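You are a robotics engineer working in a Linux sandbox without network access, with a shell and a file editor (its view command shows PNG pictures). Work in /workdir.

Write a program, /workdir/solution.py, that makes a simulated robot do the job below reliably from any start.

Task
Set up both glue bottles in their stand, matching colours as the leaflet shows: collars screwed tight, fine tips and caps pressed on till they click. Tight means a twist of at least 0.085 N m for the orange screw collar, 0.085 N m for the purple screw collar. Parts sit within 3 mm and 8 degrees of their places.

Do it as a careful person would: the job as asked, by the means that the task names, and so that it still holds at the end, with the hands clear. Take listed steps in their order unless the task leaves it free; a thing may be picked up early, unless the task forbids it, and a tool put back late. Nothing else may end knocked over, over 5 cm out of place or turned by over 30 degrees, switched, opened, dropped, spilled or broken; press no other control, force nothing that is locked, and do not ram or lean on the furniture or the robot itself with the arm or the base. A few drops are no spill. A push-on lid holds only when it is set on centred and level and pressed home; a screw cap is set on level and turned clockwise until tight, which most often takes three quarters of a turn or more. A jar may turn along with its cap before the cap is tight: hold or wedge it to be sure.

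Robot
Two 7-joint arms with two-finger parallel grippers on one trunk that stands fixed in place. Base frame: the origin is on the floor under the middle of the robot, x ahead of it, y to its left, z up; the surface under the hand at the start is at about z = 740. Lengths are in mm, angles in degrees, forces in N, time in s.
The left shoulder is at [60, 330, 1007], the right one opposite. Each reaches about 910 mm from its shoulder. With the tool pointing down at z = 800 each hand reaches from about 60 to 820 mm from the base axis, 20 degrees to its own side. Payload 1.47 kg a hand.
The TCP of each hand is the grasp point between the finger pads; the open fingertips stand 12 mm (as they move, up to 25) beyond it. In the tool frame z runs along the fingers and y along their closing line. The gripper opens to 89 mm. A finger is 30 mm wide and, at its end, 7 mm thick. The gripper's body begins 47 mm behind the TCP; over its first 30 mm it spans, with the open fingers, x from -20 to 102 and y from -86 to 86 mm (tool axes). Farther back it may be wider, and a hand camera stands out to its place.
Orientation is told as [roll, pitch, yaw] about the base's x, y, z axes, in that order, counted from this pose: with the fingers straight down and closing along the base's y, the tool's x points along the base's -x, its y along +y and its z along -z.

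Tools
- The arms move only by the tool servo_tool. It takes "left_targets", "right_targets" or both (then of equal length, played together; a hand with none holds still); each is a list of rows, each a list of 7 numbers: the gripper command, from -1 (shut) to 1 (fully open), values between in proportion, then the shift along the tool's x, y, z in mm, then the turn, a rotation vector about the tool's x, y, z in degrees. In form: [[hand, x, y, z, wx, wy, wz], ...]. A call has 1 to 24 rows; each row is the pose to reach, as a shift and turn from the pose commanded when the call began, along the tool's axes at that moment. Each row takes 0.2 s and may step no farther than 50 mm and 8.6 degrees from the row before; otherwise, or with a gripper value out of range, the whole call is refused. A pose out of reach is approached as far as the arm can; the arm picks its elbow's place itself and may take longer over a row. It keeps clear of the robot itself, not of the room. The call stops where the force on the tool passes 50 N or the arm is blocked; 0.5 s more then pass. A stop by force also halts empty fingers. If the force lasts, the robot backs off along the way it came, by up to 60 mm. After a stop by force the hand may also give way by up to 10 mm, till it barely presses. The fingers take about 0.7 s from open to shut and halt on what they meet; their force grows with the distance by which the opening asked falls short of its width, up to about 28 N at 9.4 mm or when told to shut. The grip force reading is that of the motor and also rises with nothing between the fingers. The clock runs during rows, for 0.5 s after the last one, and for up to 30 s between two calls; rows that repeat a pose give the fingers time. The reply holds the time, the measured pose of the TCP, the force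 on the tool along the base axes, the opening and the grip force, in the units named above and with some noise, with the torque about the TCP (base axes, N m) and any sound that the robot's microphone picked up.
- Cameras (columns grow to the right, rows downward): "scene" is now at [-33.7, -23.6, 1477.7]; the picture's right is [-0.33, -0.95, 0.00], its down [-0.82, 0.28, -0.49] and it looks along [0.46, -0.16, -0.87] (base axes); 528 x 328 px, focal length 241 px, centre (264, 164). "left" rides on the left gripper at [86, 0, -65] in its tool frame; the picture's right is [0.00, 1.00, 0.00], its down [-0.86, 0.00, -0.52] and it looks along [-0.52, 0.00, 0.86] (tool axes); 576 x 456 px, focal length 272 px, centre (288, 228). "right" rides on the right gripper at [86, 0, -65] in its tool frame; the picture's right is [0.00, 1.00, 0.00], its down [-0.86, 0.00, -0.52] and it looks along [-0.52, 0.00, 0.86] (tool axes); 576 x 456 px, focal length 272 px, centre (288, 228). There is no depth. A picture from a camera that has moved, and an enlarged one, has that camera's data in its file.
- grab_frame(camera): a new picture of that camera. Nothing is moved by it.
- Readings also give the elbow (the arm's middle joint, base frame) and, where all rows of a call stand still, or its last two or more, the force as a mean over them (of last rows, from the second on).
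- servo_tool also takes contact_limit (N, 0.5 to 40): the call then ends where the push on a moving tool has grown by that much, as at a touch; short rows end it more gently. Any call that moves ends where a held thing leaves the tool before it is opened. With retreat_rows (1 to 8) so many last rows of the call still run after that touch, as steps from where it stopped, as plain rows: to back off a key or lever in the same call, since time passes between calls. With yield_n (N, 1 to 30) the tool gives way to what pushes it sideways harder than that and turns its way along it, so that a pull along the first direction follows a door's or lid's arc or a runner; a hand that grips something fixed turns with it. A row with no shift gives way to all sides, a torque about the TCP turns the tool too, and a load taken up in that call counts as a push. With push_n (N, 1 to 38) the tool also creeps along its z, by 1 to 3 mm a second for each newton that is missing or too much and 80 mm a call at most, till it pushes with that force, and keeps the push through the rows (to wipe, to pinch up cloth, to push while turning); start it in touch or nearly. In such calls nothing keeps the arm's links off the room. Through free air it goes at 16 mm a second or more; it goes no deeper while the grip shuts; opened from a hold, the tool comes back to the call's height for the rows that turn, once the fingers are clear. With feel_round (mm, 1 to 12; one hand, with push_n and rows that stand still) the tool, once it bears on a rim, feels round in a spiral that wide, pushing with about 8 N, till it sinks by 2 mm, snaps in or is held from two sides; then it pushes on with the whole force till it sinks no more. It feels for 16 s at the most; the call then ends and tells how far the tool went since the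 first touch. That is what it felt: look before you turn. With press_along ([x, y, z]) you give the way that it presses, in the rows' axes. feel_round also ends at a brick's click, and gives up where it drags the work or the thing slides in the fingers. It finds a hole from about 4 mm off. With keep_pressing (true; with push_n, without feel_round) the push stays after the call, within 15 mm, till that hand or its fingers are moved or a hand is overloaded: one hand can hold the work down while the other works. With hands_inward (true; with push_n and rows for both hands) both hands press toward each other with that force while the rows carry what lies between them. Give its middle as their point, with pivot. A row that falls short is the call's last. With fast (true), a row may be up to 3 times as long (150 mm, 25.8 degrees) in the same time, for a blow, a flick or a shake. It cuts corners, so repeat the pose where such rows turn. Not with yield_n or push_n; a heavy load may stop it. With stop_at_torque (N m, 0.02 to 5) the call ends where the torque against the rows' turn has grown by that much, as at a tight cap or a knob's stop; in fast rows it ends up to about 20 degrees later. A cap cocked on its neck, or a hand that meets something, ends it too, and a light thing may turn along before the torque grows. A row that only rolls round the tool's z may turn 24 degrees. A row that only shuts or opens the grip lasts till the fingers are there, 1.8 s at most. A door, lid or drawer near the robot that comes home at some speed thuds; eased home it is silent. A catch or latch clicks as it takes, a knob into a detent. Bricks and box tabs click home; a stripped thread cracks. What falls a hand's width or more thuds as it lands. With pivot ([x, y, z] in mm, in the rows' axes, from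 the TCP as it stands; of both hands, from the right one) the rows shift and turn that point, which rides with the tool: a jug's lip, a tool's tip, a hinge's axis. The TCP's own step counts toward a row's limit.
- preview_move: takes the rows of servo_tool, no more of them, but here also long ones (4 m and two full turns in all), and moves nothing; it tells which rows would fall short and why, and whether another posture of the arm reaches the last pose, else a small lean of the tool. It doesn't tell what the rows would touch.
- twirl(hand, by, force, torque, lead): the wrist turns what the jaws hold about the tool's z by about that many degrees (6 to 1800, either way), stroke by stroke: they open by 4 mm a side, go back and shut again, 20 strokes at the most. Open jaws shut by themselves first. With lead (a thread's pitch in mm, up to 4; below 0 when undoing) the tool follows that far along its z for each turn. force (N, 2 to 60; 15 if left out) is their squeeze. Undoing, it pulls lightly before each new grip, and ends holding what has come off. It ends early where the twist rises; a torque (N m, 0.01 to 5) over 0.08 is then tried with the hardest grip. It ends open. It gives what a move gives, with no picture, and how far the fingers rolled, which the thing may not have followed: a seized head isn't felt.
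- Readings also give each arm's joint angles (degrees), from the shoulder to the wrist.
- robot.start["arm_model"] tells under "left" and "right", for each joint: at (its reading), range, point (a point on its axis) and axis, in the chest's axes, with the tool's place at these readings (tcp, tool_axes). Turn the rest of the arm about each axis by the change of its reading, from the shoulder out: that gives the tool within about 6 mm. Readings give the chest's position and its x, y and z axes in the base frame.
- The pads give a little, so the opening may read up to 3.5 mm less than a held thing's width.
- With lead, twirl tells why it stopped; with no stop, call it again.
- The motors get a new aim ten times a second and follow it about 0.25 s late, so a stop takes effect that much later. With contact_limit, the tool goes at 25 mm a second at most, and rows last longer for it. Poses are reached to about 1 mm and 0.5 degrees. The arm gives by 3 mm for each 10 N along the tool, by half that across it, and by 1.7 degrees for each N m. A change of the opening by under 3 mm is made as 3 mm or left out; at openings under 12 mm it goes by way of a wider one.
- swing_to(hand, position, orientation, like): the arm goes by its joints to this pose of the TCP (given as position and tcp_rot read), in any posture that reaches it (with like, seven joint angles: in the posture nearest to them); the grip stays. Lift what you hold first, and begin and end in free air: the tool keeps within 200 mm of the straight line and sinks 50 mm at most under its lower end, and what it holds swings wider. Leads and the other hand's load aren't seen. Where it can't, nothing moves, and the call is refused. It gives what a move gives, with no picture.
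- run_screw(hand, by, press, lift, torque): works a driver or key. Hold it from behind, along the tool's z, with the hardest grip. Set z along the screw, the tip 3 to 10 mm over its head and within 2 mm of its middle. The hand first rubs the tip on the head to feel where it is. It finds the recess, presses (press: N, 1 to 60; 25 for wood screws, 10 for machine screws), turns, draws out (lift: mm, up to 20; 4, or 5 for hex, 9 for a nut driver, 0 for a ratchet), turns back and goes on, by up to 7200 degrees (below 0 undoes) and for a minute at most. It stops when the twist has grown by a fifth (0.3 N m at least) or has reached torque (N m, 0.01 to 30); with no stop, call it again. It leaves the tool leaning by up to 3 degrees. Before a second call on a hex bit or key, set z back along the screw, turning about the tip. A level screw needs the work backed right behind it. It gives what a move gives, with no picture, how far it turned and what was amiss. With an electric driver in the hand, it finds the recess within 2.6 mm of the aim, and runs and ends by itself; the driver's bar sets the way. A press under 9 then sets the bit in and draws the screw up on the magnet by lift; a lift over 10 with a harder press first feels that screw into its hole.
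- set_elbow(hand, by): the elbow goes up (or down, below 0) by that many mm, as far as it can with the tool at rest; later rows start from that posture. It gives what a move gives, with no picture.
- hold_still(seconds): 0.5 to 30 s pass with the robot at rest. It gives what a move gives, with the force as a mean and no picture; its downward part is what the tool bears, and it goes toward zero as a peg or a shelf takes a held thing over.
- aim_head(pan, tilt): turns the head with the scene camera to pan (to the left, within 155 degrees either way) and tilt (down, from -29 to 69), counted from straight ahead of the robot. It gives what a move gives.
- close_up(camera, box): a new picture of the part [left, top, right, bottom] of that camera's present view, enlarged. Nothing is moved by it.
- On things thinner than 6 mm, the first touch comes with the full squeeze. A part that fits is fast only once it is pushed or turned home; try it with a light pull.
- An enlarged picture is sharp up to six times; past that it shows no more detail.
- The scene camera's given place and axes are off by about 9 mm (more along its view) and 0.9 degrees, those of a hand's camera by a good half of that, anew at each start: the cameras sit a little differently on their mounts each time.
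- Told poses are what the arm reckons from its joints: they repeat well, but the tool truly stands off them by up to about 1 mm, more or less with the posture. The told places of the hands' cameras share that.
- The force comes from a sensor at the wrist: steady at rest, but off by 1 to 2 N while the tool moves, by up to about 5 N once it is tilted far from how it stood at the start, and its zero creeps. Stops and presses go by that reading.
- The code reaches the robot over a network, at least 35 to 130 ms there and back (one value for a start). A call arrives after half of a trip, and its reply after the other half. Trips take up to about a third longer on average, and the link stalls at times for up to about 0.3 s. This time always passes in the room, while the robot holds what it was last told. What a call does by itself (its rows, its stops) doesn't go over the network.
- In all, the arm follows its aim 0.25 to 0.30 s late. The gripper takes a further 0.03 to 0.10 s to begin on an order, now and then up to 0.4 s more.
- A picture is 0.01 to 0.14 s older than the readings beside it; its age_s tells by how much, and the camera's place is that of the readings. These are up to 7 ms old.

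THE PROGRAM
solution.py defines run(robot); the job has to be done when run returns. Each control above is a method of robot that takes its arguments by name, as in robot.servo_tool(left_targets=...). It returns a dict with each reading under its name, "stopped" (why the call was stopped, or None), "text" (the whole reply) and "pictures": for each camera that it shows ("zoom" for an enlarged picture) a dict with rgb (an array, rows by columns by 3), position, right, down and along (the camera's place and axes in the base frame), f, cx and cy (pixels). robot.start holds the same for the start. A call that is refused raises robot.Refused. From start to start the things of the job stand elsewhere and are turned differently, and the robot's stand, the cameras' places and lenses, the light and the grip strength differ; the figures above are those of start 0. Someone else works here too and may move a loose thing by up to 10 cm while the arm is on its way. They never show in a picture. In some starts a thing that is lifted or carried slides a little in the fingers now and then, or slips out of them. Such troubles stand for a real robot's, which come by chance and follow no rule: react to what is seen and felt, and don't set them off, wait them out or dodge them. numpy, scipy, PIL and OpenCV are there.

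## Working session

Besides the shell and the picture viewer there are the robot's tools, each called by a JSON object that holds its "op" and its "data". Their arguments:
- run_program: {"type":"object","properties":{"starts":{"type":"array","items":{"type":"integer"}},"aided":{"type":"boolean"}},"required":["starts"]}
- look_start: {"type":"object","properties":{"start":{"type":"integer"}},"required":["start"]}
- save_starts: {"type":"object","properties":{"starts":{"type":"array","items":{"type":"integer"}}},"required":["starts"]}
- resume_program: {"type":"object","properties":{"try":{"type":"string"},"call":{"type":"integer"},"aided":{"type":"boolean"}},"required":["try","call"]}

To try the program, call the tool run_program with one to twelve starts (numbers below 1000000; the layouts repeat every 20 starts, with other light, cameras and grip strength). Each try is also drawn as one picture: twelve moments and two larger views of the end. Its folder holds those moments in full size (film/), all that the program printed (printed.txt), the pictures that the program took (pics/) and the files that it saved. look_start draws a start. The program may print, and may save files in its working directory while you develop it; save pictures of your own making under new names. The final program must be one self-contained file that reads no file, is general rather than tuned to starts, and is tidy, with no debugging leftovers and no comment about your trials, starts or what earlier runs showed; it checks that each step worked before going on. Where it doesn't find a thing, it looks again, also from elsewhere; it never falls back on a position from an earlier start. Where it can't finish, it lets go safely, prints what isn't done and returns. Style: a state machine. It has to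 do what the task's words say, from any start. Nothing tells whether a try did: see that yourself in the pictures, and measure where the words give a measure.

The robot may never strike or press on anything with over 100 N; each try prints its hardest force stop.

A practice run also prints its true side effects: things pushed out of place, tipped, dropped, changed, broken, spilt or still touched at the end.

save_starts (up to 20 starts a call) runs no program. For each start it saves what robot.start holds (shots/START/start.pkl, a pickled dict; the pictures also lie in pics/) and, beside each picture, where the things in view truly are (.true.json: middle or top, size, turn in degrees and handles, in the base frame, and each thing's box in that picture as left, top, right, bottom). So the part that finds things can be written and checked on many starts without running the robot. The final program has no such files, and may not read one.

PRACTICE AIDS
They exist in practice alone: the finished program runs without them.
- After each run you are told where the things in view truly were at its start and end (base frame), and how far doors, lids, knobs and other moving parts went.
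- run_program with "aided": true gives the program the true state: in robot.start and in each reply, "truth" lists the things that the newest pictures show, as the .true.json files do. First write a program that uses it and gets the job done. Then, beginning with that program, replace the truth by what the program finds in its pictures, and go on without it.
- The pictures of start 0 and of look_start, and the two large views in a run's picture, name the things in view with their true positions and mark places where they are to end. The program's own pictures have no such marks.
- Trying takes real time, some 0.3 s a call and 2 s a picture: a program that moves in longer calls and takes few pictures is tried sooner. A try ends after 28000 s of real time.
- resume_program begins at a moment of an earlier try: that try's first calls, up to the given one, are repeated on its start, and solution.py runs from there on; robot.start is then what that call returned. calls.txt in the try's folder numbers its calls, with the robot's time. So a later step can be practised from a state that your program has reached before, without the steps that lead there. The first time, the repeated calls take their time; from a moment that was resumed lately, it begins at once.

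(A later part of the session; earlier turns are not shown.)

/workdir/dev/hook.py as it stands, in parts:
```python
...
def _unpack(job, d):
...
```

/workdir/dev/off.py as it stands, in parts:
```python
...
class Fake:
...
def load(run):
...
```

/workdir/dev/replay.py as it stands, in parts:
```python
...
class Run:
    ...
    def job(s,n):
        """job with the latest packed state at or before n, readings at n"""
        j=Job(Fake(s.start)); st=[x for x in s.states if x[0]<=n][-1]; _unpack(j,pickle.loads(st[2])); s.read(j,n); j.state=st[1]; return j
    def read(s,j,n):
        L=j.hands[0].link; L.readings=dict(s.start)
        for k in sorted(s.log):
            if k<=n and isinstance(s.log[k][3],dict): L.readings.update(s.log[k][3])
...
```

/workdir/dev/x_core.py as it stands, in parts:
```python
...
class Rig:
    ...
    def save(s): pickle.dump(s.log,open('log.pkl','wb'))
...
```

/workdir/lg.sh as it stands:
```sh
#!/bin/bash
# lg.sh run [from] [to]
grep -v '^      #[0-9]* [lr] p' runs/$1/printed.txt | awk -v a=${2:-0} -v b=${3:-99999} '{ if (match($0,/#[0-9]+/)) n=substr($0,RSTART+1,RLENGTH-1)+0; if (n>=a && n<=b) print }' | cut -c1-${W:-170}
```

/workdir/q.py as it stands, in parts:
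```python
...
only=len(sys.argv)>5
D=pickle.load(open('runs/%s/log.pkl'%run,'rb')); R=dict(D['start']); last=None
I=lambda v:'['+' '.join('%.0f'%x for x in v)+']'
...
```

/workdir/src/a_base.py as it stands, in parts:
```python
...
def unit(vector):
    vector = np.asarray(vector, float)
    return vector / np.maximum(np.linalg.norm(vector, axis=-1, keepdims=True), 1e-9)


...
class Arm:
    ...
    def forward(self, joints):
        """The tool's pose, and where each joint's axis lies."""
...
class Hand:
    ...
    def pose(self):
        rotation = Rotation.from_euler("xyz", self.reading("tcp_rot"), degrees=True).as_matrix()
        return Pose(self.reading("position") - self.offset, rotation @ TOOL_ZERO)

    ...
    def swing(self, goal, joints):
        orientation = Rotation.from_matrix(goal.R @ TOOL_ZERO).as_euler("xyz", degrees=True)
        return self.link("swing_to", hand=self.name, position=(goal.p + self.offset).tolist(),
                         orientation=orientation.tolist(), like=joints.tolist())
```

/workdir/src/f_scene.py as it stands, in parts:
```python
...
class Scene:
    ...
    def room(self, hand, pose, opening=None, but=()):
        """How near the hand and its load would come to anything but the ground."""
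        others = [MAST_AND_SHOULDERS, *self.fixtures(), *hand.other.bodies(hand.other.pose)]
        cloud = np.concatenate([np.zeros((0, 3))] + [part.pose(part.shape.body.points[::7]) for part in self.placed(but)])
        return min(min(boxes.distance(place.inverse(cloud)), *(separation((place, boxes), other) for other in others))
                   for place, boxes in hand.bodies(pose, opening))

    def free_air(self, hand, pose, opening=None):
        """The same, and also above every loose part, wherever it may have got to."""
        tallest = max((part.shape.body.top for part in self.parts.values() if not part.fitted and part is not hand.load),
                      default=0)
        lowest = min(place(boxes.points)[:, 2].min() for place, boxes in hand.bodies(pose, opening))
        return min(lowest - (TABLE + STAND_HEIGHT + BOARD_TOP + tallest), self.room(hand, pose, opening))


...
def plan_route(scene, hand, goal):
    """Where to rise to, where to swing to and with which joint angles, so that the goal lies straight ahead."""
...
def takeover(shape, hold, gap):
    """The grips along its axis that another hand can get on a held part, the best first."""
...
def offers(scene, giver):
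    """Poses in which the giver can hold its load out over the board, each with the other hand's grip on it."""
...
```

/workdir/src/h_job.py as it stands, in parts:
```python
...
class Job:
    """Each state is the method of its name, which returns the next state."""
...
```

```bash
cd /workdir && cat > t9.py <<'EOF'
exec(open('dev/off.py').read()); exec(open('dev/replay.py').read())
r=Run('027_start7'); j=r.job(438); h=j.hands[1]; sc=j.scene
first=h.joints; last=np.array(r.log[439][2]['like']); act=np.array(r.log[439][3]['right_joint angles'])
print(first,last)
a,b=h.pose.p,np.array(r.log[439][2]['position'])
for s in np.linspace(0,1,26):
    p=h.arm.forward(first+s*(last-first))[0]; q=h.arm.forward(first+s*(act-first))[0]
    d=np.linalg.norm(np.cross(p.p-a,unit(b-a)))
    print('%.2f'%s,p.p.round(),q.p.round(),'dev %.0f'%d,'room %.0f air %.0f'%(sc.room(h,p),sc.free_air(h,p)))
EOF
python t9.py
```

```text
[-43.8 -29.9  -1.1 135.9  -0.5  74.1 -44.6] [ 63.66  30.1    0.    99.75  33.39  45.47 -90.99]
0.00 [ 290. -561. 1020.] [ 290. -561. 1020.] dev 1 room 40 air 40
0.04 [ 319. -547. 1019.] [ 319. -547. 1019.] dev 30 room 40 air 40
0.08 [ 348. -530. 1017.] [ 348. -530. 1017.] dev 59 room 40 air 40
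0.12 [ 375. -510. 1015.] [ 375. -511. 1014.] dev 86 room 40 air 40
0.16 [ 401. -487. 1012.] [ 401. -488. 1012.] dev 113 room 40 air 40
0.20 [ 425. -462. 1009.] [ 425. -463. 1008.] dev 138 room 40 air 40
0.24 [ 448. -434. 1005.] [ 447. -435. 1005.] dev 161 room 40 air 40
0.28 [ 467. -404. 1001.] [ 467. -405. 1000.] dev 181 room 40 air 40
0.32 [ 485. -371.  997.] [ 485. -372.  996.] dev 200 room 40 air 40
0.36 [ 500. -336.  992.] [ 500. -337.  991.] dev 215 room 40 air 40
0.40 [ 511. -300.  986.] [ 512. -301.  985.] dev 228 room 40 air 40
0.44 [ 520. -262.  980.] [ 520. -263.  979.] dev 238 room 40 air 40
0.48 [ 525. -223.  974.] [ 525. -224.  973.] dev 244 room 40 air 40
0.52 [ 527. -182.  967.] [ 527. -183.  966.] dev 247 room 40 air 40
0.56 [ 525. -142.  960.] [ 526. -142.  959.] dev 246 room 40 air 40
0.60 [ 520. -101.  952.] [ 520. -101.  951.] dev 242 room 40 air 40
0.64 [511. -60. 944.] [511. -60. 943.] dev 234 room 40 air 40
0.68 [498. -19. 936.] [498. -19. 934.] dev 222 room 40 air 40
0.72 [482.  21. 927.] [482.  20. 925.] dev 207 room 40 air 40
0.76 [462.  60. 917.] [461.  59. 916.] dev 187 room 40 air 40
0.80 [438.  97. 907.] [438.  97. 906.] dev 164 room 35 air 35
0.84 [411. 132. 896.] [410. 132. 895.] dev 138 room 37 air 37
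0.88 [380. 166. 886.] [380. 166. 885.] dev 108 room 29 air 29
0.92 [347. 197. 874.] [346. 196. 873.] dev 75 room 40 air 40
0.96 [311. 225. 862.] [310. 225. 862.] dev 39 room 40 air 40
1.00 [272. 250. 850.] [271. 250. 850.] dev 0 room 40 air 35
```

```bash
cd /workdir && cat > t9.py <<'EOF'
exec(open('dev/off.py').read()); exec(open('dev/replay.py').read())
rows=[]
for name in sorted(os.listdir('runs')):
    if not name.startswith('027'): continue
    D=pickle.load(open('runs/%s/log.pkl'%name,'rb')); R=dict(D['start']); j=Job(Fake(D['start'])); H={h.name:h for h in j.hands}; pc=None
    for n,c,a,r in D['log']:
        if not isinstance(r,dict): continue
        if c=='swing_to':
            h=H[a['hand']]; first=np.array(R[h.name+'_joint angles']); last=np.array(r[h.name+'_joint angles'])
            P=np.array([h.arm.forward(first+s*(last-first))[0].p for s in np.linspace(0,1,21)])
            A,B=P[0],P[-1]; t=np.clip((P-A)@(B-A)/max((B-A)@(B-A),1),0,1); dev=np.linalg.norm(P-A-t[:,None]*(B-A),axis=1).max()
            rows.append((abs(last-first)[:6].max(),abs(last-first)[6],dev,min(A[2],B[2])-P[:,2].min(),r['time']-R['time'],np.linalg.norm(np.diff(P,axis=0),axis=1).sum(),abs(last-np.array(a['like'])).max(),int(name[9:]),n))
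        R.update(r)
rows=np.array(rows); np.save('/tmp/sw.npy',rows); print(len(rows),(rows[:,2]>200).sum(),(rows[:,3]>50).sum())
print(np.percentile(rows[:,6],[50,90,99,100]))
import matplotlib; matplotlib.use('Agg'); import matplotlib.pyplot as plt
f,ax=plt.subplots(1,2,figsize=(14,6)); col=np.where(rows[:,2]>200,'r','b')
ax[0].scatter(rows[:,:2].max(1),rows[:,4],c=col,s=6); ax[1].scatter(rows[:,5],rows[:,4],c=col,s=6); ax[0].set_ylim(0,7); ax[1].set_ylim(0,7); plt.savefig('v/a.png',dpi=80)
EOF
python t9.py
```

```text
2552 15 0
[  1.3    3.9   10.9  191.53]Traceback (most recent call last):
  File "/workdir/t9.py", line 16, in <module>
    import matplotlib; matplotlib.use('Agg'); import matplotlib.pyplot as plt
    ^^^^^^^^^^^^^^^^^
ModuleNotFoundError: No module named 'matplotlib'
```

```bash
cd /workdir && python - <<'EOF'
import numpy as np
np.set_printoptions(precision=1,suppress=True,linewidth=200)
r=np.load('/tmp/sw.npy')
print('maxj6 j7 dev sink dur len likeerr run n')
print(r[r[:,2]>185][np.argsort(r[r[:,2]>185][:,2])])
print(r[r[:,6]>12])
m=r[:,:2].max(1)
for lo in range(0,300,30):
    s=(m>=lo)&(m<lo+30)&(r[:,2]<200)
    if s.any(): print(lo,s.sum(),np.percentile(r[s,4],[5,50,95]))
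EOF
```

```text
maxj6 j7 dev sink dur len likeerr run n
[[ 113.5  188.   185.5    0.     4.7  811.     1.5    3.   520. ]
 [ 101.4   58.4  185.9    0.     3.7  822.6    2.8    3.   473. ]
 [ 100.2   70.7  191.3    0.     3.6  825.7    1.8   12.    60. ]
 [ 106.6  195.1  193.5    0.     4.7  846.7    1.     2.   601. ]
 [  87.6   91.2  195.4    0.     3.3  878.7    0.8    5.    36. ]
 [  95.8   98.3  200.8    0.     3.5  883.8    1.6    7.   927. ]
 [  92.9  125.1  203.9    0.     3.3  901.5    1.3    7.   505. ]
 [ 107.6  140.   211.2    0.     3.8  897.9    1.4   14.   309. ]
 [ 105.7   25.2  214.8    0.     3.6  914.4    1.3    7.   851. ]
 [  89.2    0.2  215.2    0.     3.4  928.6    1.5    5.   143. ]
 [  91.4  120.3  219.2    0.     3.1  933.     1.2    5.   506. ]
 [ 103.9   24.7  222.2    0.     3.   938.6    1.1    7.   860. ]
 [ 104.    28.6  222.4    0.     2.9  941.6    1.6    5.   753. ]
 [ 115.1  170.7  226.5    0.     4.2  919.1    3.2   19.   608. ]
 [ 104.6   31.5  227.4    0.     3.   952.8    1.2    5.   764. ]
 [ 105.9   30.   232.4    0.     3.7  968.9    1.7    5.   771. ]
 [ 117.9  173.   236.6    0.     4.1  968.3    1.4    7.   867. ]
 [ 104.7   45.5  247.1    0.     2.9 1015.     3.3    7.   439. ]
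 [ 114.2   33.1  297.5    0.     4.  1153.4    1.4    2.   769. ]
 [ 114.7  103.8  300.3    0.     3.2 1158.7    0.6    2.   413. ]]
[[ 14.2 174.5  14.8   0.    4.2 224.1  18.    0.   99. ]
 [ 74.2  11.3  11.6   0.9   2.3 268.6  13.4  12.  424. ]
 [ 33.9  29.8   2.5   0.2   1.6  43.9  41.5  12.  677. ]
 [ 13.4  29.3   4.8   0.    1.6 129.1  70.5  19.  499. ]
 [ 13.2  67.1   9.1   0.    3.  182.   14.2   2.   74. ]
 [ 13.4 175.3   2.1   0.    4.2  82.1  13.2   2.  560. ]
 [  5.   38.9   0.4   0.    2.1  39.1 191.5   3.  481. ]
 [ 52.   82.5  14.3   9.9   2.7  81.9  77.8   4.  545. ]
 [ 47.6  79.7  19.4  13.9   2.5  60.3  67.8   4.  631. ]
 [  6.3  81.8   1.1   0.    3.3  62.2  12.4   4.  665. ]
 [ 36.1  61.9  14.2  10.3   2.3  47.7  85.3   4.  713. ]
 [ 86.8 141.4  14.5   7.1   3.6 299.5  16.1   5.  163. ]
 [ 42.9   9.9  10.7   0.    1.9 125.6  47.    5.  500. ]
 [  7.6  82.2   1.1   0.    3.6  62.3  12.8   5.  535. ]
 [ 18.4 124.4  23.    0.    3.2 287.7  18.5   7.  140. ]]
0 104 [1.  1.3 2.1]
30 321 [1.4 1.9 3.1]
60 1107 [2.2 2.6 3.5]
90 431 [2.7 3.1 3.9]
120 198 [3.3 3.6 4.2]
150 193 [3.9 4.2 5.2]
180 95 [4.3 4.5 5.5]
210 13 [5.3 5.5 5.8]
240 64 [5.7 6.1 6.3]
270 11 [6.1 6.1 6.3]
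```

```bash
cd /workdir && cp solution.py dev/sol_027.py && ls runs/027_start7 runs/027_start7/film | head -30 && cat > solution.py <<'EOF'
def run(robot):
    r=robot.swing_to(hand='left',position=[290,560,1020],orientation=[0,0,180],like=[-43.5,-30.1,-1.2,136.1,-0.6,74.0,-44.5])
    r=robot.swing_to(hand='right',position=[290,-560,1020],orientation=[0,0,180],like=[-43.8,-29.9,-1.1,135.9,-0.5,74.1,-44.6]); print(r['time'])
    for i in range(3):
        r=robot.swing_to(hand='right',position=[271.6,250.2,850.2],orientation=[0,25,-48.1],like=[63.66,30.1,0.0,99.75,33.39,45.47,-90.99]); print(r['time'])
        r=robot.swing_to(hand='right',position=[290,-560,1020],orientation=[0,0,180],like=[-43.8,-29.9,-1.1,135.9,-0.5,74.1,-44.6]); print(r['time'])
    print(r['text'])
EOF
```

```text
runs/027_start7:
calls.txt
film
film.png
log.pkl
pics
printed.txt
solution.py

runs/027_start7/film:
00_0s.png
01_57s.png
02_98s.png
03_157s.png
04_242s.png
05_336s.png
06_520s.png
07_675s.png
08_835s.png
09_1031s.png
10_1203s.png
11_1405s.png
```

{"op": "run_program", "data": {"starts": [7], "aided": true}}

```text
start 7: the program ran to its end; ended at 24 s after 8 calls; force stops 0; side effects: none; picture: runs/028_start7/film.png
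truly, at the start (base frame, mm): orange label glue bottle middle [497.0, -62.0, 787.0], turned 85.0 degrees; purple label glue bottle middle [513.0, 360.0, 787.0], turned 2.0 degrees; orange screw collar middle [290.0, 110.0, 761.0], turned 39.0 degrees; orange fine tip middle [261.0, 262.0, 749.0], turned -156.0 degrees; orange tall cap middle [315.0, -186.0, 747.0], turned -133.0 degrees; purple screw collar middle [292.0, -129.0, 761.0], turned -46.0 degrees; purple fine tip middle [299.0, -15.0, 756.0], turned -78.0 degrees; purple tall cap middle [343.0, 348.0, 756.0], turned -25.0 degrees; glue bottle stand middle [430.0, 130.0, 763.0], turned -90.0 degrees; glue parts board middle [395.0, 130.0, 749.0], turned -90.0 degrees; foam sticker f middle [540.0, -373.0, 754.0], turned -90.0 degrees; foam sticker p middle [618.0, -373.0, 754.0], turned -90.0 degrees; red foam heart middle [537.0, -439.0, 754.0], turned -90.0 degrees; glue bottle leaflet middle [703.0, 230.0, 873.0], turned -89.0 degrees
truly, at the end (base frame, mm): orange label glue bottle middle [497.0, -62.0, 787.0], turned 85.0 degrees; purple label glue bottle middle [513.0, 360.0, 787.0], turned 2.0 degrees; orange screw collar middle [290.0, 110.0, 761.0], turned 39.0 degrees; orange fine tip middle [261.0, 262.0, 749.0], turned -156.0 degrees; orange tall cap middle [315.0, -186.0, 747.0], turned -133.0 degrees; purple screw collar middle [292.0, -129.0, 761.0], turned -46.0 degrees; purple fine tip middle [299.0, -15.0, 756.0], turned -78.0 degrees; purple tall cap middle [343.0, 348.0, 756.0], turned -25.0 degrees; foam sticker o middle [540.0, -505.0, 754.0], turned -90.0 degrees; red foam heart middle [537.0, -439.0, 754.0], turned -90.0 degrees; foam sticker f middle [540.0, -373.0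, 754.0], turned -90.0 degrees; foam sticker n middle [618.0, -505.0, 754.0], turned -90.0 degrees; foam sticker c middle [618.0, -439.0, 754.0], turned -90.0 degrees
6.2
9.1
12.0
15.3
18.3
21.4
24.4
time: 24.4
left_position: [290.0, 560.0, 1020.1]
left_tcp_rot: [-0.2, 0.1, -179.9]
left_ft_force: [-0.3, -0.1, 0.0]
left_torque: [0.02, -0.06, 0.0]
left_finger_gap: 88.8
left_gripper_force: 0.0
left_joint angles: [-44.0, -30.2, -0.8, 136.2, -0.5, 73.8, -44.5]
left_elbow: [-14.0, 260.0, 1286.9]
right_position: [289.5, -560.2, 1019.7]
right_tcp_rot: [0.1, 0.0, 179.7]
right_ft_force: [0.6, -0.1, 0.0]
right_torque: [0.02, 0.09, -0.01]
right_finger_gap: 88.8
right_gripper_force: 0.0
right_joint angles: [-43.8, -30.1, -1.0, 136.2, -0.6, 73.9, -44.2]
right_elbow: [-13.9, -259.9, 1287.3]
chest position: [0.0, -0.0, 1007.1]
chest axes: [[1.0, -0.0001, 0.0], [0.0001, 1.0, 0.0], [0.0, 0.0, 1.0]]
head pan, tilt: [8.6, 57.8]
```

View /workdir/runs/028_start7/film.png

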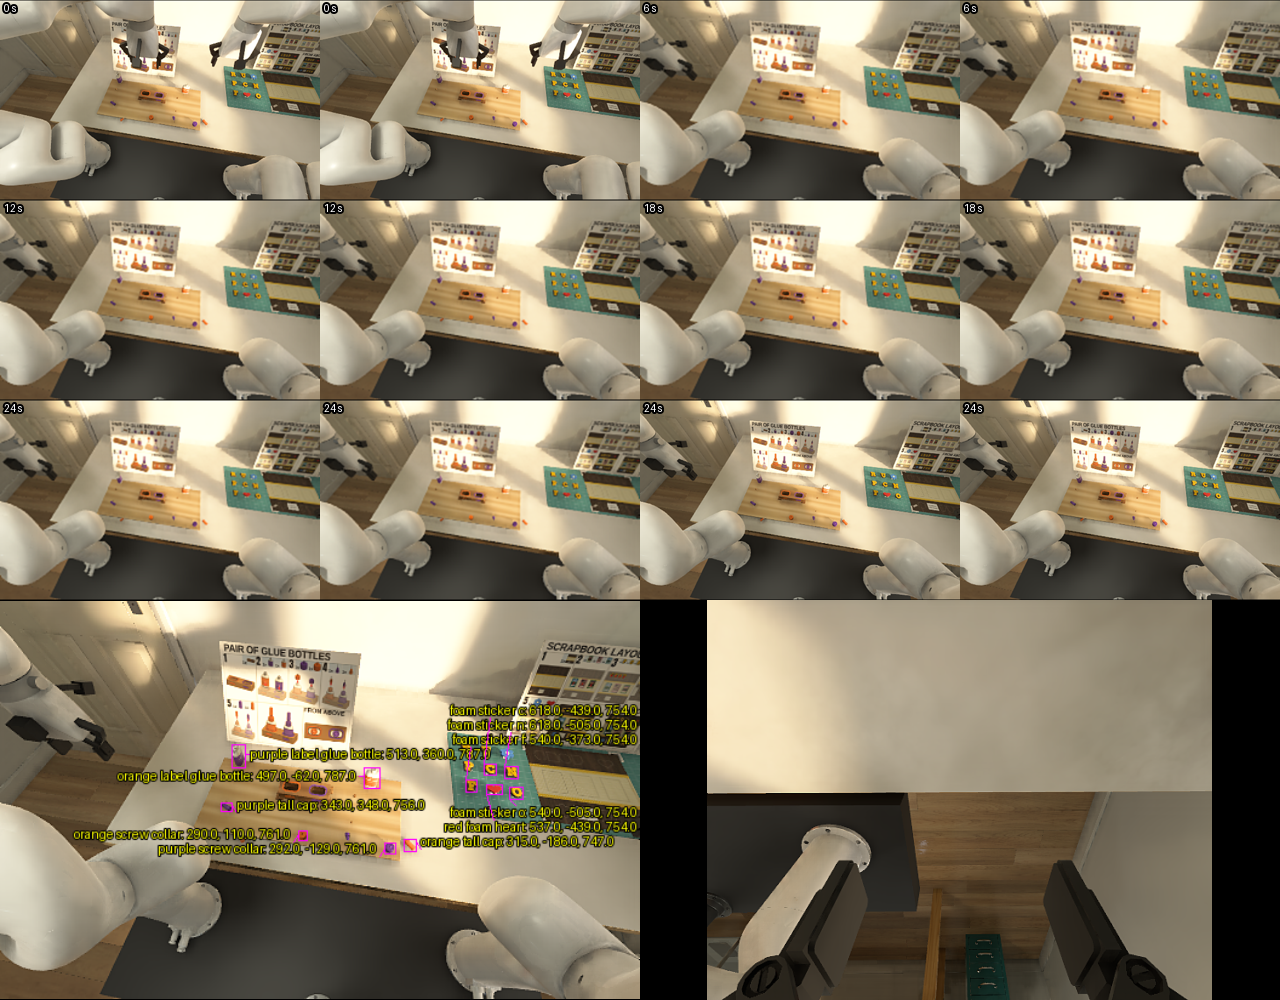

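```bash
cd /workdir && ls runs/028_start7/film; cat runs/028_start7/calls.txt | cut -c1-200
```

```text
00_0s.png
01_0s.png
02_6s.png
03_6s.png
04_12s.png
05_12s.png
06_18s.png
07_18s.png
08_24s.png
09_24s.png
10_24s.png
11_24s.png
1 2.8 s swing_to
2 6.2 s swing_to
3 9.1 s swing_to
4 12.0 s swing_to
5 15.3 s swing_to
6 18.3 s swing_to
7 21.4 s swing_to
8 24.4 s swing_to
```

```bash
cd /workdir && cat > moved.py <<'EOF'
import sys,pickle,glob,numpy as np
for d in sorted(glob.glob('runs/%s*'%sys.argv[1])):
    try: D=pickle.load(open(d+'/log.pkl','rb'))
    except Exception: continue
    R=dict(D['start']); last={}; held={}; out=[]
    for n,c,a,r in D['log']:
        if not isinstance(r,dict): continue
        R.update(r)
        for h in('left','right'): held.setdefault(h,[]).append((n,np.array(R[h+'_position']),R[h+'_finger_gap']))
        for t in r.get('truth') or []:
            if not t['name'].startswith(('orange','purple')) or 'foam' in t['name']: continue
            p=np.array(t['centre']); k=t['name']
            if k in last and np.linalg.norm(p-last[k][1])>8:
                m,q,tl=last[k]
                near=min(np.linalg.norm(x-q) for h in held for (i,x,g) in held[h] if i>=m-1)
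                if near>45: out.append('%s #%d-%d %s->%s tilt %s->%s near %.0f'%(k.split()[0][0]+k.split()[-1],m,n,q.astype(int),p.astype(int),tl,t['tilt'],near))
            last[k]=(n,p,t['tilt'])
        if 'thud' in r['text'] or 'left the tool' in str(r.get('stopped')): out.append('#%d %s %s'%(n,c,'thud' if 'thud' in r['text'] else 'left'))
    print(d,len(D['log'])); [print('   ',o) for o in out[:9]]
EOF
python moved.py 027
```

```text
runs/027_start0 781
runs/027_start12 2341
    #512 swing_to thud
    #604 servo_tool thud
    #677 swing_to thud
runs/027_start14 762
    ocollar #187-188 [454 174 761]->[508 151 761] tilt 0->0 near 89
    #440 servo_tool thud
runs/027_start16 665
    pcap #588-589 [364 297 756]->[354 273 756] tilt 90->90 near 58
    pcap #589-590 [354 273 756]->[344 248 756] tilt 90->90 near 72
runs/027_start17 866
runs/027_start19 2068
    #499 swing_to thud
runs/027_start2 835
    ocap #667-668 [ 361 -237  747]->[ 313 -281  747] tilt 90->90 near 63
runs/027_start3 795
    #481 swing_to thud
runs/027_start4 1016
    #99 servo_tool left
    #545 swing_to thud
    #631 swing_to thud
    #713 swing_to thud
runs/027_start5 1616
    #500 swing_to thud
runs/027_start7 933
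    pbottle #438-439 [429  91 793]->[352  99 762] tilt 0->90 near 232
    pcollar #438-439 [429  91 832]->[352 137 762] tilt 0->90 near 226
    #681 servo_tool left
    #698 servo_tool left
    #795 servo_tool left
runs/027_start9 750
```

```bash
cd /workdir && ./lg.sh 027_start9 | grep -v '^    #\|^      #' | head -40;  ./lg.sh 027_start9 120 200 | head -50
```

```text
#0 t0 cpu0 SURVEY None None
#77 t137 cpu10 FIND orange bottle None
#81 t143 cpu10 PICK orange bottle None
#90 t156 cpu11 ALIGN orange bottle right
#101 t170 cpu12 STAND_IN orange bottle right
#120 t190 cpu12 CHECK orange bottle right
the orange bottle is in its place
#126 t201 cpu12 FIND purple bottle right
#132 t210 cpu13 PICK purple bottle right
#141 t225 cpu13 ALIGN purple bottle right
ALIGN: the left hand finds no place to look from
#145 t231 cpu13 RECOVER purple bottle right
#146 t232 cpu13 LAY_DOWN purple bottle right
#151 t239 cpu13 FIND purple bottle right
#157 t251 cpu14 PICK purple bottle right
#168 t268 cpu14 ALIGN purple bottle right
ALIGN: the left hand finds no place to look from
#172 t275 cpu14 RECOVER purple bottle right
#173 t276 cpu14 LAY_DOWN purple bottle right
#178 t284 cpu14 FIND purple bottle right
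#184 t294 cpu15 PICK purple bottle right
#193 t310 cpu15 ALIGN purple bottle right
ALIGN: the left hand finds no place to look from
#197 t315 cpu15 RECOVER purple bottle right
#198 t316 cpu15 LAY_DOWN purple bottle right
#203 t323 cpu15 FIND purple bottle right
#209 t334 cpu16 PICK purple bottle right
#220 t351 cpu16 ALIGN purple bottle right
ALIGN: the left hand finds no place to look from
#224 t358 cpu16 RECOVER purple bottle right
#225 t359 cpu16 LAY_DOWN purple bottle right
#230 t367 cpu16 FIND purple bottle right
#236 t377 cpu17 PICK purple bottle right
#244 t391 cpu17 ALIGN purple bottle right
ALIGN: the left hand finds no place to look from
#248 t397 cpu17 RECOVER purple bottle right
#249 t398 cpu17 LAY_DOWN purple bottle right
#254 t405 cpu17 FIND purple bottle right
#260 t417 cpu18 PICK purple bottle right
#271 t435 cpu18 ALIGN purple bottle right
#120 t190 cpu12 CHECK orange bottle right
    #126 check orange bottle sup 0.86 miss 0.10 c[580.  70. 794.] tilt 0.1 hd 91 | err[ 0. -1.  1.] tilt 0 yaw 91.0
the orange bottle is in its place
#126 t201 cpu12 FIND purple bottle right
    #132 recog purple bottle sup 0.77 miss 0.20 c[670.  -91.1 788.2] tilt 0.1 hd -170 | err[ 0.  -0.1  1.2] tilt 0 yaw 11.0
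#132 t210 cpu13 PICK purple bottle right
    #136 reach_for purple bottle sup 0.74 miss 0.22 c[670.  -91.5 787.8] tilt 0.1 hd -170 | err[-0.  -0.5  0.8] tilt 0 yaw 11.0
    #140 shut right gap 25.2 for 25.3
#141 t225 cpu13 ALIGN purple bottle right
ALIGN: the left hand finds no place to look from
#145 t231 cpu13 RECOVER purple bottle right
#146 t232 cpu13 LAY_DOWN purple bottle right
      #149 stopped in row 9 (right hand): the force on the tool changed by as much as was asked; the commanded pose now lies on the row's line, as far along as t []
#151 t239 cpu13 FIND purple bottle right
    #157 recog purple bottle sup 0.88 miss 0.11 c[465.6  30.2 787.3] tilt 0.1 hd 92 | err[-0.4  0.2  0.3] tilt 0 yaw -89.0
#157 t251 cpu14 PICK purple bottle right
    #161 reach_for purple bottle sup 0.78 miss 0.18 c[466.1  29.8 787.8] tilt 0.1 hd 91 | err[ 0.1 -0.2  0.8] tilt 0 yaw -89.0
    #167 shut right gap 24.9 for 25.3
#168 t268 cpu14 ALIGN purple bottle right
ALIGN: the left hand finds no place to look from
#172 t275 cpu14 RECOVER purple bottle right
#173 t276 cpu14 LAY_DOWN purple bottle right
      #176 stopped in row 10 (right hand): the force on the tool changed by as much as was asked; the commanded pose now lies on the row's line, as far along as  []
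#178 t284 cpu14 FIND purple bottle right
    #184 recog purple bottle sup 0.79 miss 0.18 c[464.1  29.8 787.1] tilt 0.3 hd 179 | err[-0.9 -0.2  0.1] tilt 0 yaw 180.0
#184 t294 cpu15 PICK purple bottle right
    #188 reach_for purple bottle sup 0.60 miss 0.18 c[464.6  29.9 787.9] tilt 0.2 hd 177 | err[-0.4 -0.1  0.9] tilt 0 yaw 180.0
    #192 shut right gap 24.9 for 25.3
#193 t310 cpu15 ALIGN purple bottle right
ALIGN: the left hand finds no place to look from
#197 t315 cpu15 RECOVER purple bottle right
#198 t316 cpu15 LAY_DOWN purple bottle right
```

```bash
cd /workdir && for x in "12 512" "12 604" "12 677" "14 440" "3 481" "4 545" "4 631" "4 713" "5 500" "4 99"; do set -- $x; echo "== $1 #$2"; W=150 ./lg.sh 027_start$1 $(($2-16)) $(($2+1)) | grep -v 'measure_fitted\|FIND' | tail -6; done
```

```text
== 12 #512
#499 t775 cpu20 PICK purple tip right
    #504 reach_for purple tip sup 0.90 miss 0.13 c[ 451.8 -211.5  755.9] tilt 89.5 hd -126 | err[-1.2  0.5 -0.1] tilt 90 yaw -37.0
    #510 shut right gap 12.8 for 13.5
#511 t790 cpu20 HAND_OVER purple tip right
      #512 stopped (right hand): the held thing left the tool; the commanded pose is now the measured one ['heard: thud']
HAND_OVER: there is no room to hand the purple tip over
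== 12 #604
#603 t944 cpu25 HAND_OVER purple tip left
HAND_OVER: there is no room to hand the purple tip over
#603 t944 cpu25 RECOVER purple tip left
      #604 stopped in row 3 (left hand): the held thing left the tool; the commanded pose is now the measured one ['heard: thud']
#604 t946 cpu25 LAY_DOWN purple tip left
LAY_DOWN: the purple tip slipped out
== 12 #677
#664 t1054 cpu28 PICK purple tip left
    #669 reach_for purple tip sup 1.00 miss 0.10 c[412.6  58.8 755.8] tilt 90.1 hd -90 | err[-0.4 -0.2 -0.2] tilt 90 yaw 0.0
    #674 shut left gap 13.2 for 13.5
#675 t1072 cpu29 HAND_OVER purple tip left
      #677 stopped (left hand): the held thing left the tool; the commanded pose is now the measured one ['heard: thud']
HAND_OVER: there is no room to hand the purple tip over
== 14 #440
    #431 shut right gap 1.2 for 1.2
#433 t720 cpu20 ALIGN orange tip right
ALIGN: the orange tip cannot be brought to its seat
#439 t731 cpu20 RECOVER orange tip right
      #440 None ['heard: thud']
#440 t732 cpu20 CHECK orange tip right
== 3 #481
#479 t759 cpu21 HAND_OVER purple tip left
HAND_OVER: there is no room to hand the purple tip over
#479 t759 cpu21 RECOVER purple tip left
#479 t759 cpu21 LAY_DOWN purple tip left
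      #481 stopped (left hand): the held thing left the tool; the commanded pose is now the measured one ['heard: thud']
LAY_DOWN: the purple tip slipped out
== 4 #545
#531 t866 cpu22 HAND_OVER purple tip right
    #537 measure_hold purple tip sup 0.86 miss 0.17 c[355.1  13.6 886. ] tilt 45.3 hd 90 | err[ 0.1 -0.4  0. ] tilt 45 yaw -119.0
    #541 shut left gap 8.8 for 9.2
#543 t883 cpu23 ALIGN purple tip left
      #545 stopped (left hand): the held thing left the tool; the commanded pose is now the measured one ['heard: thud']
ALIGN: the purple tip cannot be brought to its seat
== 4 #631
#615 t1011 cpu26 HAND_OVER purple tip left
    #621 measure_hold purple tip sup 0.94 miss 0.11 c[355.3 -13.7 884.8] tilt 45.2 hd -90 | err[ 0.3  1.3 -0.2] tilt 45 yaw 107.0
    #626 shut right gap 8.8 for 9.2
#628 t1027 cpu26 ALIGN purple tip right
      #631 stopped (right hand): the held thing left the tool; the commanded pose is now the measured one ['heard: thud']
ALIGN: the purple tip cannot be brought to its seat
== 4 #713
#697 t1149 cpu30 HAND_OVER purple tip left
    #703 measure_hold purple tip sup 0.95 miss 0.10 c[355.3 -12.9 884.5] tilt 45.2 hd -90 | err[ 0.3  1.1 -0.5] tilt 45 yaw 112.0
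    #708 shut right gap 8.8 for 9.2
#710 t1164 cpu30 ALIGN purple tip right
      #713 stopped (right hand): the held thing left the tool; the commanded pose is now the measured one ['heard: thud']
ALIGN: the purple tip cannot be brought to its seat
== 5 #500
#485 t724 cpu18 HAND_OVER orange tip left
    #492 measure_hold orange tip sup 0.95 miss 0.08 c[404.5 -12.7 883.8] tilt 44.6 hd -90 | err[ 0.5  0.3 -0.2] tilt 44 yaw 106.0
    #496 shut right gap 1.2 for 1.2
#498 t744 cpu19 ALIGN orange tip right
      #500 stopped (right hand): the held thing left the tool; the commanded pose is now the measured one ['heard: thud']
ALIGN: the orange tip cannot be brought to its seat
== 4 #99
    #94 reach_for orange bottle sup 0.96 miss 0.09 c[ 615.7 -220.7  762.7] tilt 73.2 hd -12 | err[1.7 1.3 0.7] tilt 73 yaw -102.0
    #97 shut right gap 42.0 for 42.4
#98 t183 cpu11 HAND_OVER orange bottle right
      #99 stopped in row 1 (right hand): the held thing left the tool; the commanded pose is now the measured one []
HAND_OVER: the orange bottle slipped out
#99 t184 cpu11 RECOVER orange bottle right
```

```bash
cd /workdir && cat > rel.py <<'EOF'
import sys,pickle,numpy as np
from scipy.spatial.transform import Rotation as Ro
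run,name,a,b=sys.argv[1],sys.argv[2],int(sys.argv[3]),int(sys.argv[4])
D=pickle.load(open('runs/%s/log.pkl'%run,'rb')); R=dict(D['start'])
I=lambda v,f='%.0f':'['+' '.join(f%x for x in v)+']'
for n,c,arg,r in D['log']:
    if isinstance(r,dict): R.update(r)
    if a<=n<=b and isinstance(r,dict):
        h=arg.get('hand') or arg.get('camera') or ('left' if 'left_targets' in arg else 'right')
        M=Ro.from_euler('xyz',R[h+'_tcp_rot'],degrees=True).as_matrix()@np.diag([-1,1,-1])
        t=[(I((np.array(x['centre'])-R[h+'_position'])@M,'%.1f'),x['tilt']) for x in r.get('truth',[]) or [] if all(w in x['name'] for w in name.split()) and 'foam' not in x['name']]
        print(n,c[:5],h[0],'t%.1f'%R['time'],I(R[h+'_position']),I(R[h+'_tcp_rot']),'g%.1f/%.0f'%(R[h+'_finger_gap'],R[h+'_gripper_force']),'F'+I(R[h+'_ft_force']),*t,*[l for l in r['text'].split('\n') if l.startswith('heard')])
EOF
python rel.py 027_start4 "purple tip" 530 545; echo; python rel.py 027_start4 "purple tip" 625 631; echo; python rel.py 027_start12 "purple tip" 508 512;echo; python rel.py 027_start12 "purple tip" 600 604;echo; python rel.py 027_start12 "purple tip" 673 677; echo; python rel.py 027_start3 "purple tip" 476 481;  echo; python rel.py 027_start19 "purple tip" 495 499
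```

```text
530 servo r t864.6 [332 -200 776] [0 -0 -58] g12.8/28 F[-0 0 0] ('[-27.8 -2.0 19.8]', 90)
531 servo r t866.0 [332 -200 821] [0 -0 -58] g12.8/28 F[-0 0 -0] ('[-28.3 -1.3 19.9]', 90)
532 servo r t867.0 [332 -200 851] [0 -0 -58] g12.8/28 F[0 0 -0] ('[-28.2 -1.1 20.8]', 90)
533 swing r t871.5 [355 -18 881] [-0 -45 90] g12.8/28 F[0 0 -1] ('[-26.5 -0.3 19.5]', 45)
534 servo l t872.8 [290 560 1020] [0 0 180] g22.8/0 F[-0 -0 -0] ('[65.3 545.8 133.7]', 45)
535 swing l t875.0 [355 58 931] [0 45 90] g22.8/0 F[0 0 -0] ('[-0.5 -0.3 63.1]', 45)
536 close r t875.0 [355 -19 881] [-0 -45 90] g12.8/27 F[0 -0 -1] ('[-26.6 -0.2 19.7]', 45)
537 close l t875.0 [355 58 931] [0 45 90] g22.8/0 F[0 0 -0] ('[-0.5 -0.3 63.1]', 45)
538 servo l t876.1 [354 60 931] [-1 45 90] g22.8/0 F[0 0 -0] ('[0.4 -0.1 64.0]', 45)
539 servo l t877.1 [355 48 920] [0 45 90] g22.8/0 F[0 0 -0] ('[-0.3 0.0 48.3]', 45)
540 servo l t879.4 [355 26 898] [0 45 90] g22.8/0 F[-0 -0 -0] ('[-0.2 -0.1 17.1]', 45)
541 servo l t880.5 [355 26 898] [0 45 90] g8.8/28 F[1 -0 -0] ('[-0.4 0.1 16.9]', 45)
542 servo r t881.5 [355 -19 881] [-0 -45 90] g26.8/0 F[0 0 -1] ('[-26.7 0.1 19.9]', 45)
543 servo r t882.7 [355 -62 902] [-0 -45 90] g26.8/0 F[0 -0 -1] ('[-42.2 0.3 64.7]', 45)
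544 swing r t885.8 [290 -560 1020] [0 0 180] g26.8/0 F[0 1 -0] ('[63.0 -574.6 134.6]', 45)
545 swing l t888.5 [387 -36 908] [0 26 118] g0.0/23 F[0 -0 -0] ('[-78.6 25.8 133.4]', 102) heard: thud

625 servo r t1023.1 [356 -27 897] [-0 45 -90] g23.2/0 F[0 -1 -1] ('[-0.7 -0.6 17.0]', 45)
626 servo r t1024.2 [356 -26 898] [-0 45 -90] g8.8/28 F[-0 -1 -1] ('[-1.0 -0.5 16.9]', 45)
627 servo l t1025.2 [355 18 879] [0 -45 -90] g27.2/0 F[-0 -0 -0] ('[-27.9 0.7 19.2]', 45)
628 servo l t1027.1 [356 60 900] [0 -45 -90] g27.2/0 F[-0 -0 -0] ('[-42.4 0.5 64.0]', 45)
629 swing l t1030.1 [290 560 1020] [0 -0 -180] g27.2/0 F[0 -0 -0] ('[65.1 575.2 134.8]', 45)
630 servo r t1031.1 [356 -40 911] [-0 45 -90] g8.8/28 F[-0 -0 -1] ('[-1.7 -0.6 17.1]', 45)
631 swing r t1033.6 [392 -29 912] [0 24 -123] g0.0/20 F[1 -0 -0] ('[-92.0 -7.7 132.0]', 102) heard: thud

508 servo r t786.2 [455 -206 802] [-0 25 -126] g27.5/0 F[-1 -1 -1] ('[-24.8 1.6 38.6]', 90)
509 servo r t788.0 [461 -198 781] [-0 25 -126] g27.5/0 F[-0 -1 -1] ('[-24.7 2.2 15.6]', 90)
510 servo r t789.0 [461 -198 781] [-0 25 -126] g12.8/28 F[-0 -1 -1] ('[-24.6 0.7 15.8]', 88)
511 servo r t790.4 [460 -199 827] [-0 25 -126] g12.8/28 F[-0 -1 -1] ('[-24.4 1.1 15.8]', 88)
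512 swing r t794.9 [404 -20 887] [0 -32 91] g0.0/23 F[-0 -1 -0] ('[55.8 16.3 122.2]', 102) heard: thud

600 servo l t940.4 [414 77 795] [0 12 -90] g28.0/0 F[1 0 0] ('[-27.4 -0.1 36.6]', 102)
601 servo l t942.0 [414 80 778] [0 12 -90] g28.0/0 F[0 0 1] ('[-26.8 0.2 18.5]', 102)
602 servo l t943.0 [414 80 778] [0 12 -90] g13.5/28 F[1 0 1] ('[-26.8 0.3 18.5]', 102)
603 servo l t944.4 [413 81 823] [0 12 -90] g13.5/28 F[1 0 0] ('[-27.2 0.7 18.6]', 102)
604 servo l t945.9 [413 66 891] [0 12 -90] g0.0/22 F[1 0 0] ('[-3.8 -2.4 139.2]', 102) heard: thud

673 servo l t1069.7 [413 85 775] [-0 -0 -90] g27.5/0 F[0 0 0] ('[-25.7 0.1 18.7]', 90)
674 servo l t1070.9 [413 85 775] [-0 -0 -90] g13.2/28 F[0 0 0] ('[-25.8 0.1 18.6]', 90)
675 servo l t1072.1 [413 85 819] [-0 -0 -90] g13.2/28 F[0 0 0] ('[-26.7 0.4 19.4]', 90)
676 servo l t1072.9 [412 85 851] [-0 -0 -90] g13.2/28 F[0 0 0] ('[-26.4 0.0 18.8]', 90)
677 swing l t1074.5 [389 49 855] [0 -20 -93] g0.0/23 F[0 1 0] ('[-41.1 0.1 122.5]', 102) heard: thud

476 servo l t755.0 [316 -121 792] [0 -0 16] g28.1/0 F[-1 0 0] ('[-26.8 -0.1 36.6]', 90)
477 servo l t756.6 [316 -121 775] [0 -0 16] g28.1/0 F[-1 -0 0] ('[-26.6 -0.8 19.1]', 90)
478 servo l t757.6 [316 -121 775] [-0 0 16] g12.5/28 F[-1 0 -0] ('[-27.2 0.4 19.2]', 90)
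479 servo l t759.2 [316 -121 820] [-0 0 16] g12.5/24 F[-1 0 -0] ('[-27.3 -0.5 19.3]', 90)
480 servo l t760.5 [316 -120 849] [-0 0 16] g12.5/27 F[-1 0 -0] ('[-26.7 0.1 18.9]', 90)
481 swing l t762.6 [332 -86 853] [-0 0 60] g0.0/22 F[-1 -0 0] ('[18.8 41.7 107.6]', 103) heard: thud

495 servo r t767.2 [423 -340 766] [-0 -0 168] g27.5/0 F[0 -0 0] ('[-26.4 0.4 18.9]', 90)
496 servo r t768.2 [423 -340 766] [-0 -0 168] g13.6/28 F[0 -0 1] ('[-26.7 0.4 18.7]', 90)
497 servo r t769.5 [423 -340 811] [-0 -0 168] g13.6/28 F[-0 -0 0] ('[-26.5 0.4 19.1]', 90)
498 servo r t770.5 [423 -340 850] [-0 -0 168] g13.6/28 F[-0 -0 1] ('[-26.8 0.3 18.6]', 90)
499 swing r t772.1 [406 -212 854] [-0 -14 145] g0.0/23 F[-1 2 0] ('[47.8 35.4 88.9]', 90) heard: thud
```

```bash
cd /workdir && cat > t9.py <<'EOF'
exec(open('dev/off.py').read()); exec(open('dev/replay.py').read())
for name,n in (('027_start5',669),('027_start12',824),('027_start12',847),('027_start19',617),('027_start7',576),('027_start3',479),('027_start12',603)):
    r=Run(name); st=[x for x in r.states if x[0]==n and x[1]=='HAND_OVER'][0]; j=Job(Fake(r.start)); _unpack(j,pickle.loads(st[2])); r.read(j,n)
    h=j.hand; sc=j.scene
    print(name,n,j.part,h.name,'gap',h.gap,'hold',h.hold.p,h.hold.axis,'take',[(round(g.width,1),g.hold.p.round(1)) for g in takeover(j.part.shape,h.hold,h.gap)][:2])
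    o=list(offers(sc,h)); print('  offers',len(o))
    for g in o[:3]:
        try: plan_route(sc,h,g); print('  ok')
        except Trouble as t: print('  ',t,g.p)
EOF
python t9.py
```

```text
027_start5 669 orange cap right gap 14.4 hold [-5.98 -0.   17.57] [-1.  0.  0.] take [(np.float64(14.0), array([ 0. , -0. , 38.3])), (np.float64(14.0), array([ 0. ,  0. , 38.3]))]
  offers 0
027_start12 824 orange cap left gap 14.8 hold [-6.49  0.   18.32] [-1.  0.  0.] take [(np.float64(14.0), array([ 0. ,  0. , 38.3])), (np.float64(14.0), array([ 0. , -0. , 38.3]))]
  offers 0
027_start12 847 orange cap right gap 14.5 hold [-6.61 -0.   17.78] [-1.   -0.   -0.01] take [(np.float64(14.0), array([ 0. ,  0. , 38.3])), (np.float64(14.0), array([ 0. , -0. , 38.3]))]
  offers 0
027_start19 617 orange cap left gap 13.9 hold [ 5.98  0.   18.45] [ 1.   -0.   -0.01] take [(np.float64(14.0), array([-0. ,  0. , 38.3])), (np.float64(14.0), array([ 0. ,  0. , 39.3]))]
  offers 8
   the left hand cannot reach the pose [297.52  15.63 945.86]
   the left hand cannot reach the pose [272.52  15.63 945.86]
   the left hand cannot reach the pose [297.52  15.63 945.86]
027_start7 576 purple tip right gap 12.7 hold [-8.19  0.   19.02] [-1. -0. -0.] take [(np.float64(9.2), array([ 0. , -0. , 36.5])), (np.float64(9.2), array([ 0. , -0. , 36.5]))]
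  offers 0
027_start3 479 purple tip left gap 12.5 hold [-7.55 -0.   19.12] [-1.    0.    0.01] take [(np.float64(9.2), array([ 0. ,  0. , 36.5])), (np.float64(9.2), array([ 0. , -0. , 36.5]))]
  offers 0
027_start12 603 purple tip left gap 13.5 hold [-8.64  0.   18.67] [-1.   -0.   -0.02] take [(np.float64(9.2), array([-0. ,  0. , 36.5])), (np.float64(9.2), array([ 0. , -0. , 36.5]))]
  offers 0
```

```bash
cd /workdir && ./lg.sh 027_start17 | grep -v '^    #\|^      #' | sed -n '20,60p'; W=140 ./lg.sh 027_start17 | grep -n 'orange tip\|recog' | sed -n '1,40p'
```

```text
the orange collar is in its place
#281 t475 cpu16 FIND purple collar left
#287 t485 cpu17 PICK purple collar left
#288 t488 cpu18 RAKE purple collar left
#300 t505 cpu18 FIND purple collar right
#305 t511 cpu19 PICK purple collar right
#314 t524 cpu19 ALIGN purple collar right
#323 t533 cpu19 START_THREAD purple collar right
#330 t545 cpu19 SCREW purple collar right
#411 t688 cpu19 CHECK purple collar right
the purple collar is in its place
#416 t694 cpu20 FIND orange tip right
#420 t700 cpu20 PICK orange tip right
#430 t715 cpu20 HAND_OVER orange tip right
HAND_OVER: there is no room to hand the orange tip over
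#430 t715 cpu20 RECOVER orange tip right
#431 t716 cpu20 LAY_DOWN orange tip right
#436 t727 cpu21 FIND orange tip right
#442 t739 cpu21 PICK orange tip right
#453 t756 cpu21 HAND_OVER orange tip right
HAND_OVER: there is no room to hand the orange tip over
#453 t756 cpu21 RECOVER orange tip right
#454 t757 cpu21 LAY_DOWN orange tip right
#459 t765 cpu21 FIND orange tip right
#464 t776 cpu22 PICK orange tip right
#476 t794 cpu22 HAND_OVER orange tip right
HAND_OVER: there is no room to hand the orange tip over
#476 t794 cpu22 RECOVER orange tip right
#477 t795 cpu22 LAY_DOWN orange tip right
#482 t802 cpu22 FIND orange tip right
#487 t811 cpu23 PICK orange tip right
#496 t826 cpu23 HAND_OVER orange tip right
HAND_OVER: there is no room to hand the orange tip over
#496 t826 cpu23 RECOVER orange tip right
#497 t827 cpu23 LAY_DOWN orange tip right
#502 t835 cpu23 FIND orange tip right
#507 t846 cpu24 PICK orange tip right
#516 t860 cpu24 HAND_OVER orange tip right
HAND_OVER: there is no room to hand the orange tip over
#516 t860 cpu24 RECOVER orange tip right
#517 t862 cpu24 LAY_DOWN orange tip right
2:    #52 recog orange collar sup 0.88 miss 0.18 c[454.7 113.3 760.9] tilt 3.0 hd 93 | err[-0.3 -0.7 -0.1] tilt 0 yaw 178.0
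3:    #52 recog purple tip sup 0.99 miss 0.10 c[532.4 144.2 755.7] tilt 92.7 hd 160 | err[-0.6 -0.8 -0.3] tilt 90 yaw 73.0
4:    #57 recog orange bottle sup 0.82 miss 0.16 c[657.6 -59.8 786.3] tilt 0.3 hd 180 | err[-0.4  0.2 -0.7] tilt 0 yaw 180.0
5:    #57 recog orange tip sup 0.65 miss 0.38 c[588.  -79.4 774.4] tilt 95.3 hd -28 | err[193.  -50.4  29.4] tilt 102 yaw 176.0
6:    #57 recog orange cap sup 0.41 miss 0.37 c[642.8 -31.  806.1] tilt 76.1 hd -78 | err[218.8 211.   50.1] tilt 90 yaw 50.0
7:    #57 recog orange collar sup 0.91 miss 0.21 c[576.3 -71.7 769.3] tilt 112.9 hd -117 | err[ 121.3 -185.7    8.3] tilt 0 yaw 178.0
8:    #57 recog orange tip sup 0.29 miss 0.40 c[644.4 -91.1 793.4] tilt 86.9 hd -31 | err[249.4 -62.1  48.4] tilt 102 yaw 176.0
9:    #61 recog orange cap sup 0.93 miss 0.15 c[ 423.8 -242.2  755.8] tilt 90.7 hd 140 | err[-0.2 -0.2 -0.2] tilt 90 yaw 50.0
10:    #65 recog orange tip sup 0.98 miss 0.14 c[395.2 -29.  744.5] tilt 102.3 hd -82 | err[ 0.2  0.  -0.5] tilt 102 yaw 176.0
11:    #70 recog purple bottle sup 0.72 miss 0.26 c[649.8 297.1 778.2] tilt 0.0 hd 64 | err[-0.2  1.1  0.2] tilt 0 yaw 63.0
12:    #75 recog purple collar sup 0.84 miss 0.19 c[ 400.2 -130.5  751.4] tilt 1.1 hd 82 | err[ 0.2  0.5 -0.6] tilt 0 yaw 70.0
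13:    #80 recog purple cap sup 0.87 miss 0.20 c[460.1 254.  756. ] tilt 89.4 hd 19 | err[-0.9  0.   0. ] tilt 90 yaw -70.0
15:    #85 recog orange bottle sup 0.84 miss 0.14 c[657.9 -59.9 786.9] tilt 0.3 hd 180 | err[-0.1  0.1 -0.1] tilt 0 yaw 180.0
16:    #85 recog orange cap sup 0.38 miss 0.36 c[644.6 -23.3 807.5] tilt 79.9 hd -82 | err[220.6 218.7  51.5] tilt 90 yaw 50.0
17:    #85 recog orange collar sup 0.83 miss 0.23 c[576.6 -72.6 769.7] tilt 108.1 hd -110 | err[ 121.6 -186.6    8.7] tilt 0 yaw 178.0
18:    #85 recog orange cap sup 0.29 miss 0.40 c[618.2 -79.4 777.6] tilt 107.8 hd 114 | err[194.2 162.6  21.6] tilt 90 yaw 50.0
19:    #85 recog orange tip sup 0.56 miss 0.31 c[611.9 -83.1 751.7] tilt 91.2 hd 82
32:    #134 recog purple bottle sup 0.77 miss 0.24 c[649.7 296.5 778.2] tilt 0.3 hd 64 | err[-0.3  0.5  0.2] tilt 0 yaw 63.0
45:    #184 recog orange collar sup 0.90 miss 0.16 c[454.4 113.8 760.2] tilt 3.3 hd 96 | err[-0.6 -0.2 -0.8] tilt 0 yaw 178.0
93:    #287 recog purple collar sup 0.84 miss 0.19 c[ 400.1 -130.5  751.4] tilt 0.7 hd 97 | err[ 0.1  0.5 -0.6] tilt 0 yaw 70.0
98:    #305 recog purple collar sup 0.96 miss 0.14 c[ 389.7 -140.8  751.2] tilt 1.4 hd 88 | err[-0.3  0.2 -0.8] tilt 0 yaw 64.0
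160:#416 t694 cpu20 FIND orange tip right
161:    #420 recog orange tip sup 0.96 miss 0.11 c[394.9 -29.2 744.3] tilt 101.9 hd -81 | err[-0.1 -0.2 -0.7] tilt 102 yaw 176.0
162:#420 t700 cpu20 PICK orange tip right
163:    #425 reach_for orange tip sup 0.98 miss 0.08 c[394.9 -29.3 744.5] tilt 101.9 hd -82 | err[-0.1 -0.3 -0.5] tilt 102 yaw 176.0
165:#430 t715 cpu20 HAND_OVER orange tip right
166:HAND_OVER: there is no room to hand the orange tip over
167:#430 t715 cpu20 RECOVER orange tip right
168:#431 t716 cpu20 LAY_DOWN orange tip right
170:#436 t727 cpu21 FIND orange tip right
171:    #442 recog orange tip sup 0.97 miss 0.09 c[464.5  19.6 753.1] tilt 102.2 hd 90 | err[-0.5  0.6 -0.9] tilt 102 yaw -13.0
172:#442 t739 cpu21 PICK orange tip right
173:    #447 reach_for orange tip sup 1.00 miss 0.11 c[464.7  20.2 753.5] tilt 102.4 hd 90 | err[-0.3  1.2 -0.5] tilt 102 yaw -13.0
175:#453 t756 cpu21 HAND_OVER orange tip right
176:HAND_OVER: there is no room to hand the orange tip over
177:#453 t756 cpu21 RECOVER orange tip right
178:#454 t757 cpu21 LAY_DOWN orange tip right
180:#459 t765 cpu21 FIND orange tip right
181:    #464 recog orange tip sup 0.97 miss 0.11 c[464.5  20.7 753.3] tilt 102.2 hd 91 | err[-0.5 -0.3 -0.7] tilt 102 yaw -11.0
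182:#464 t776 cpu22 PICK orange tip right
```

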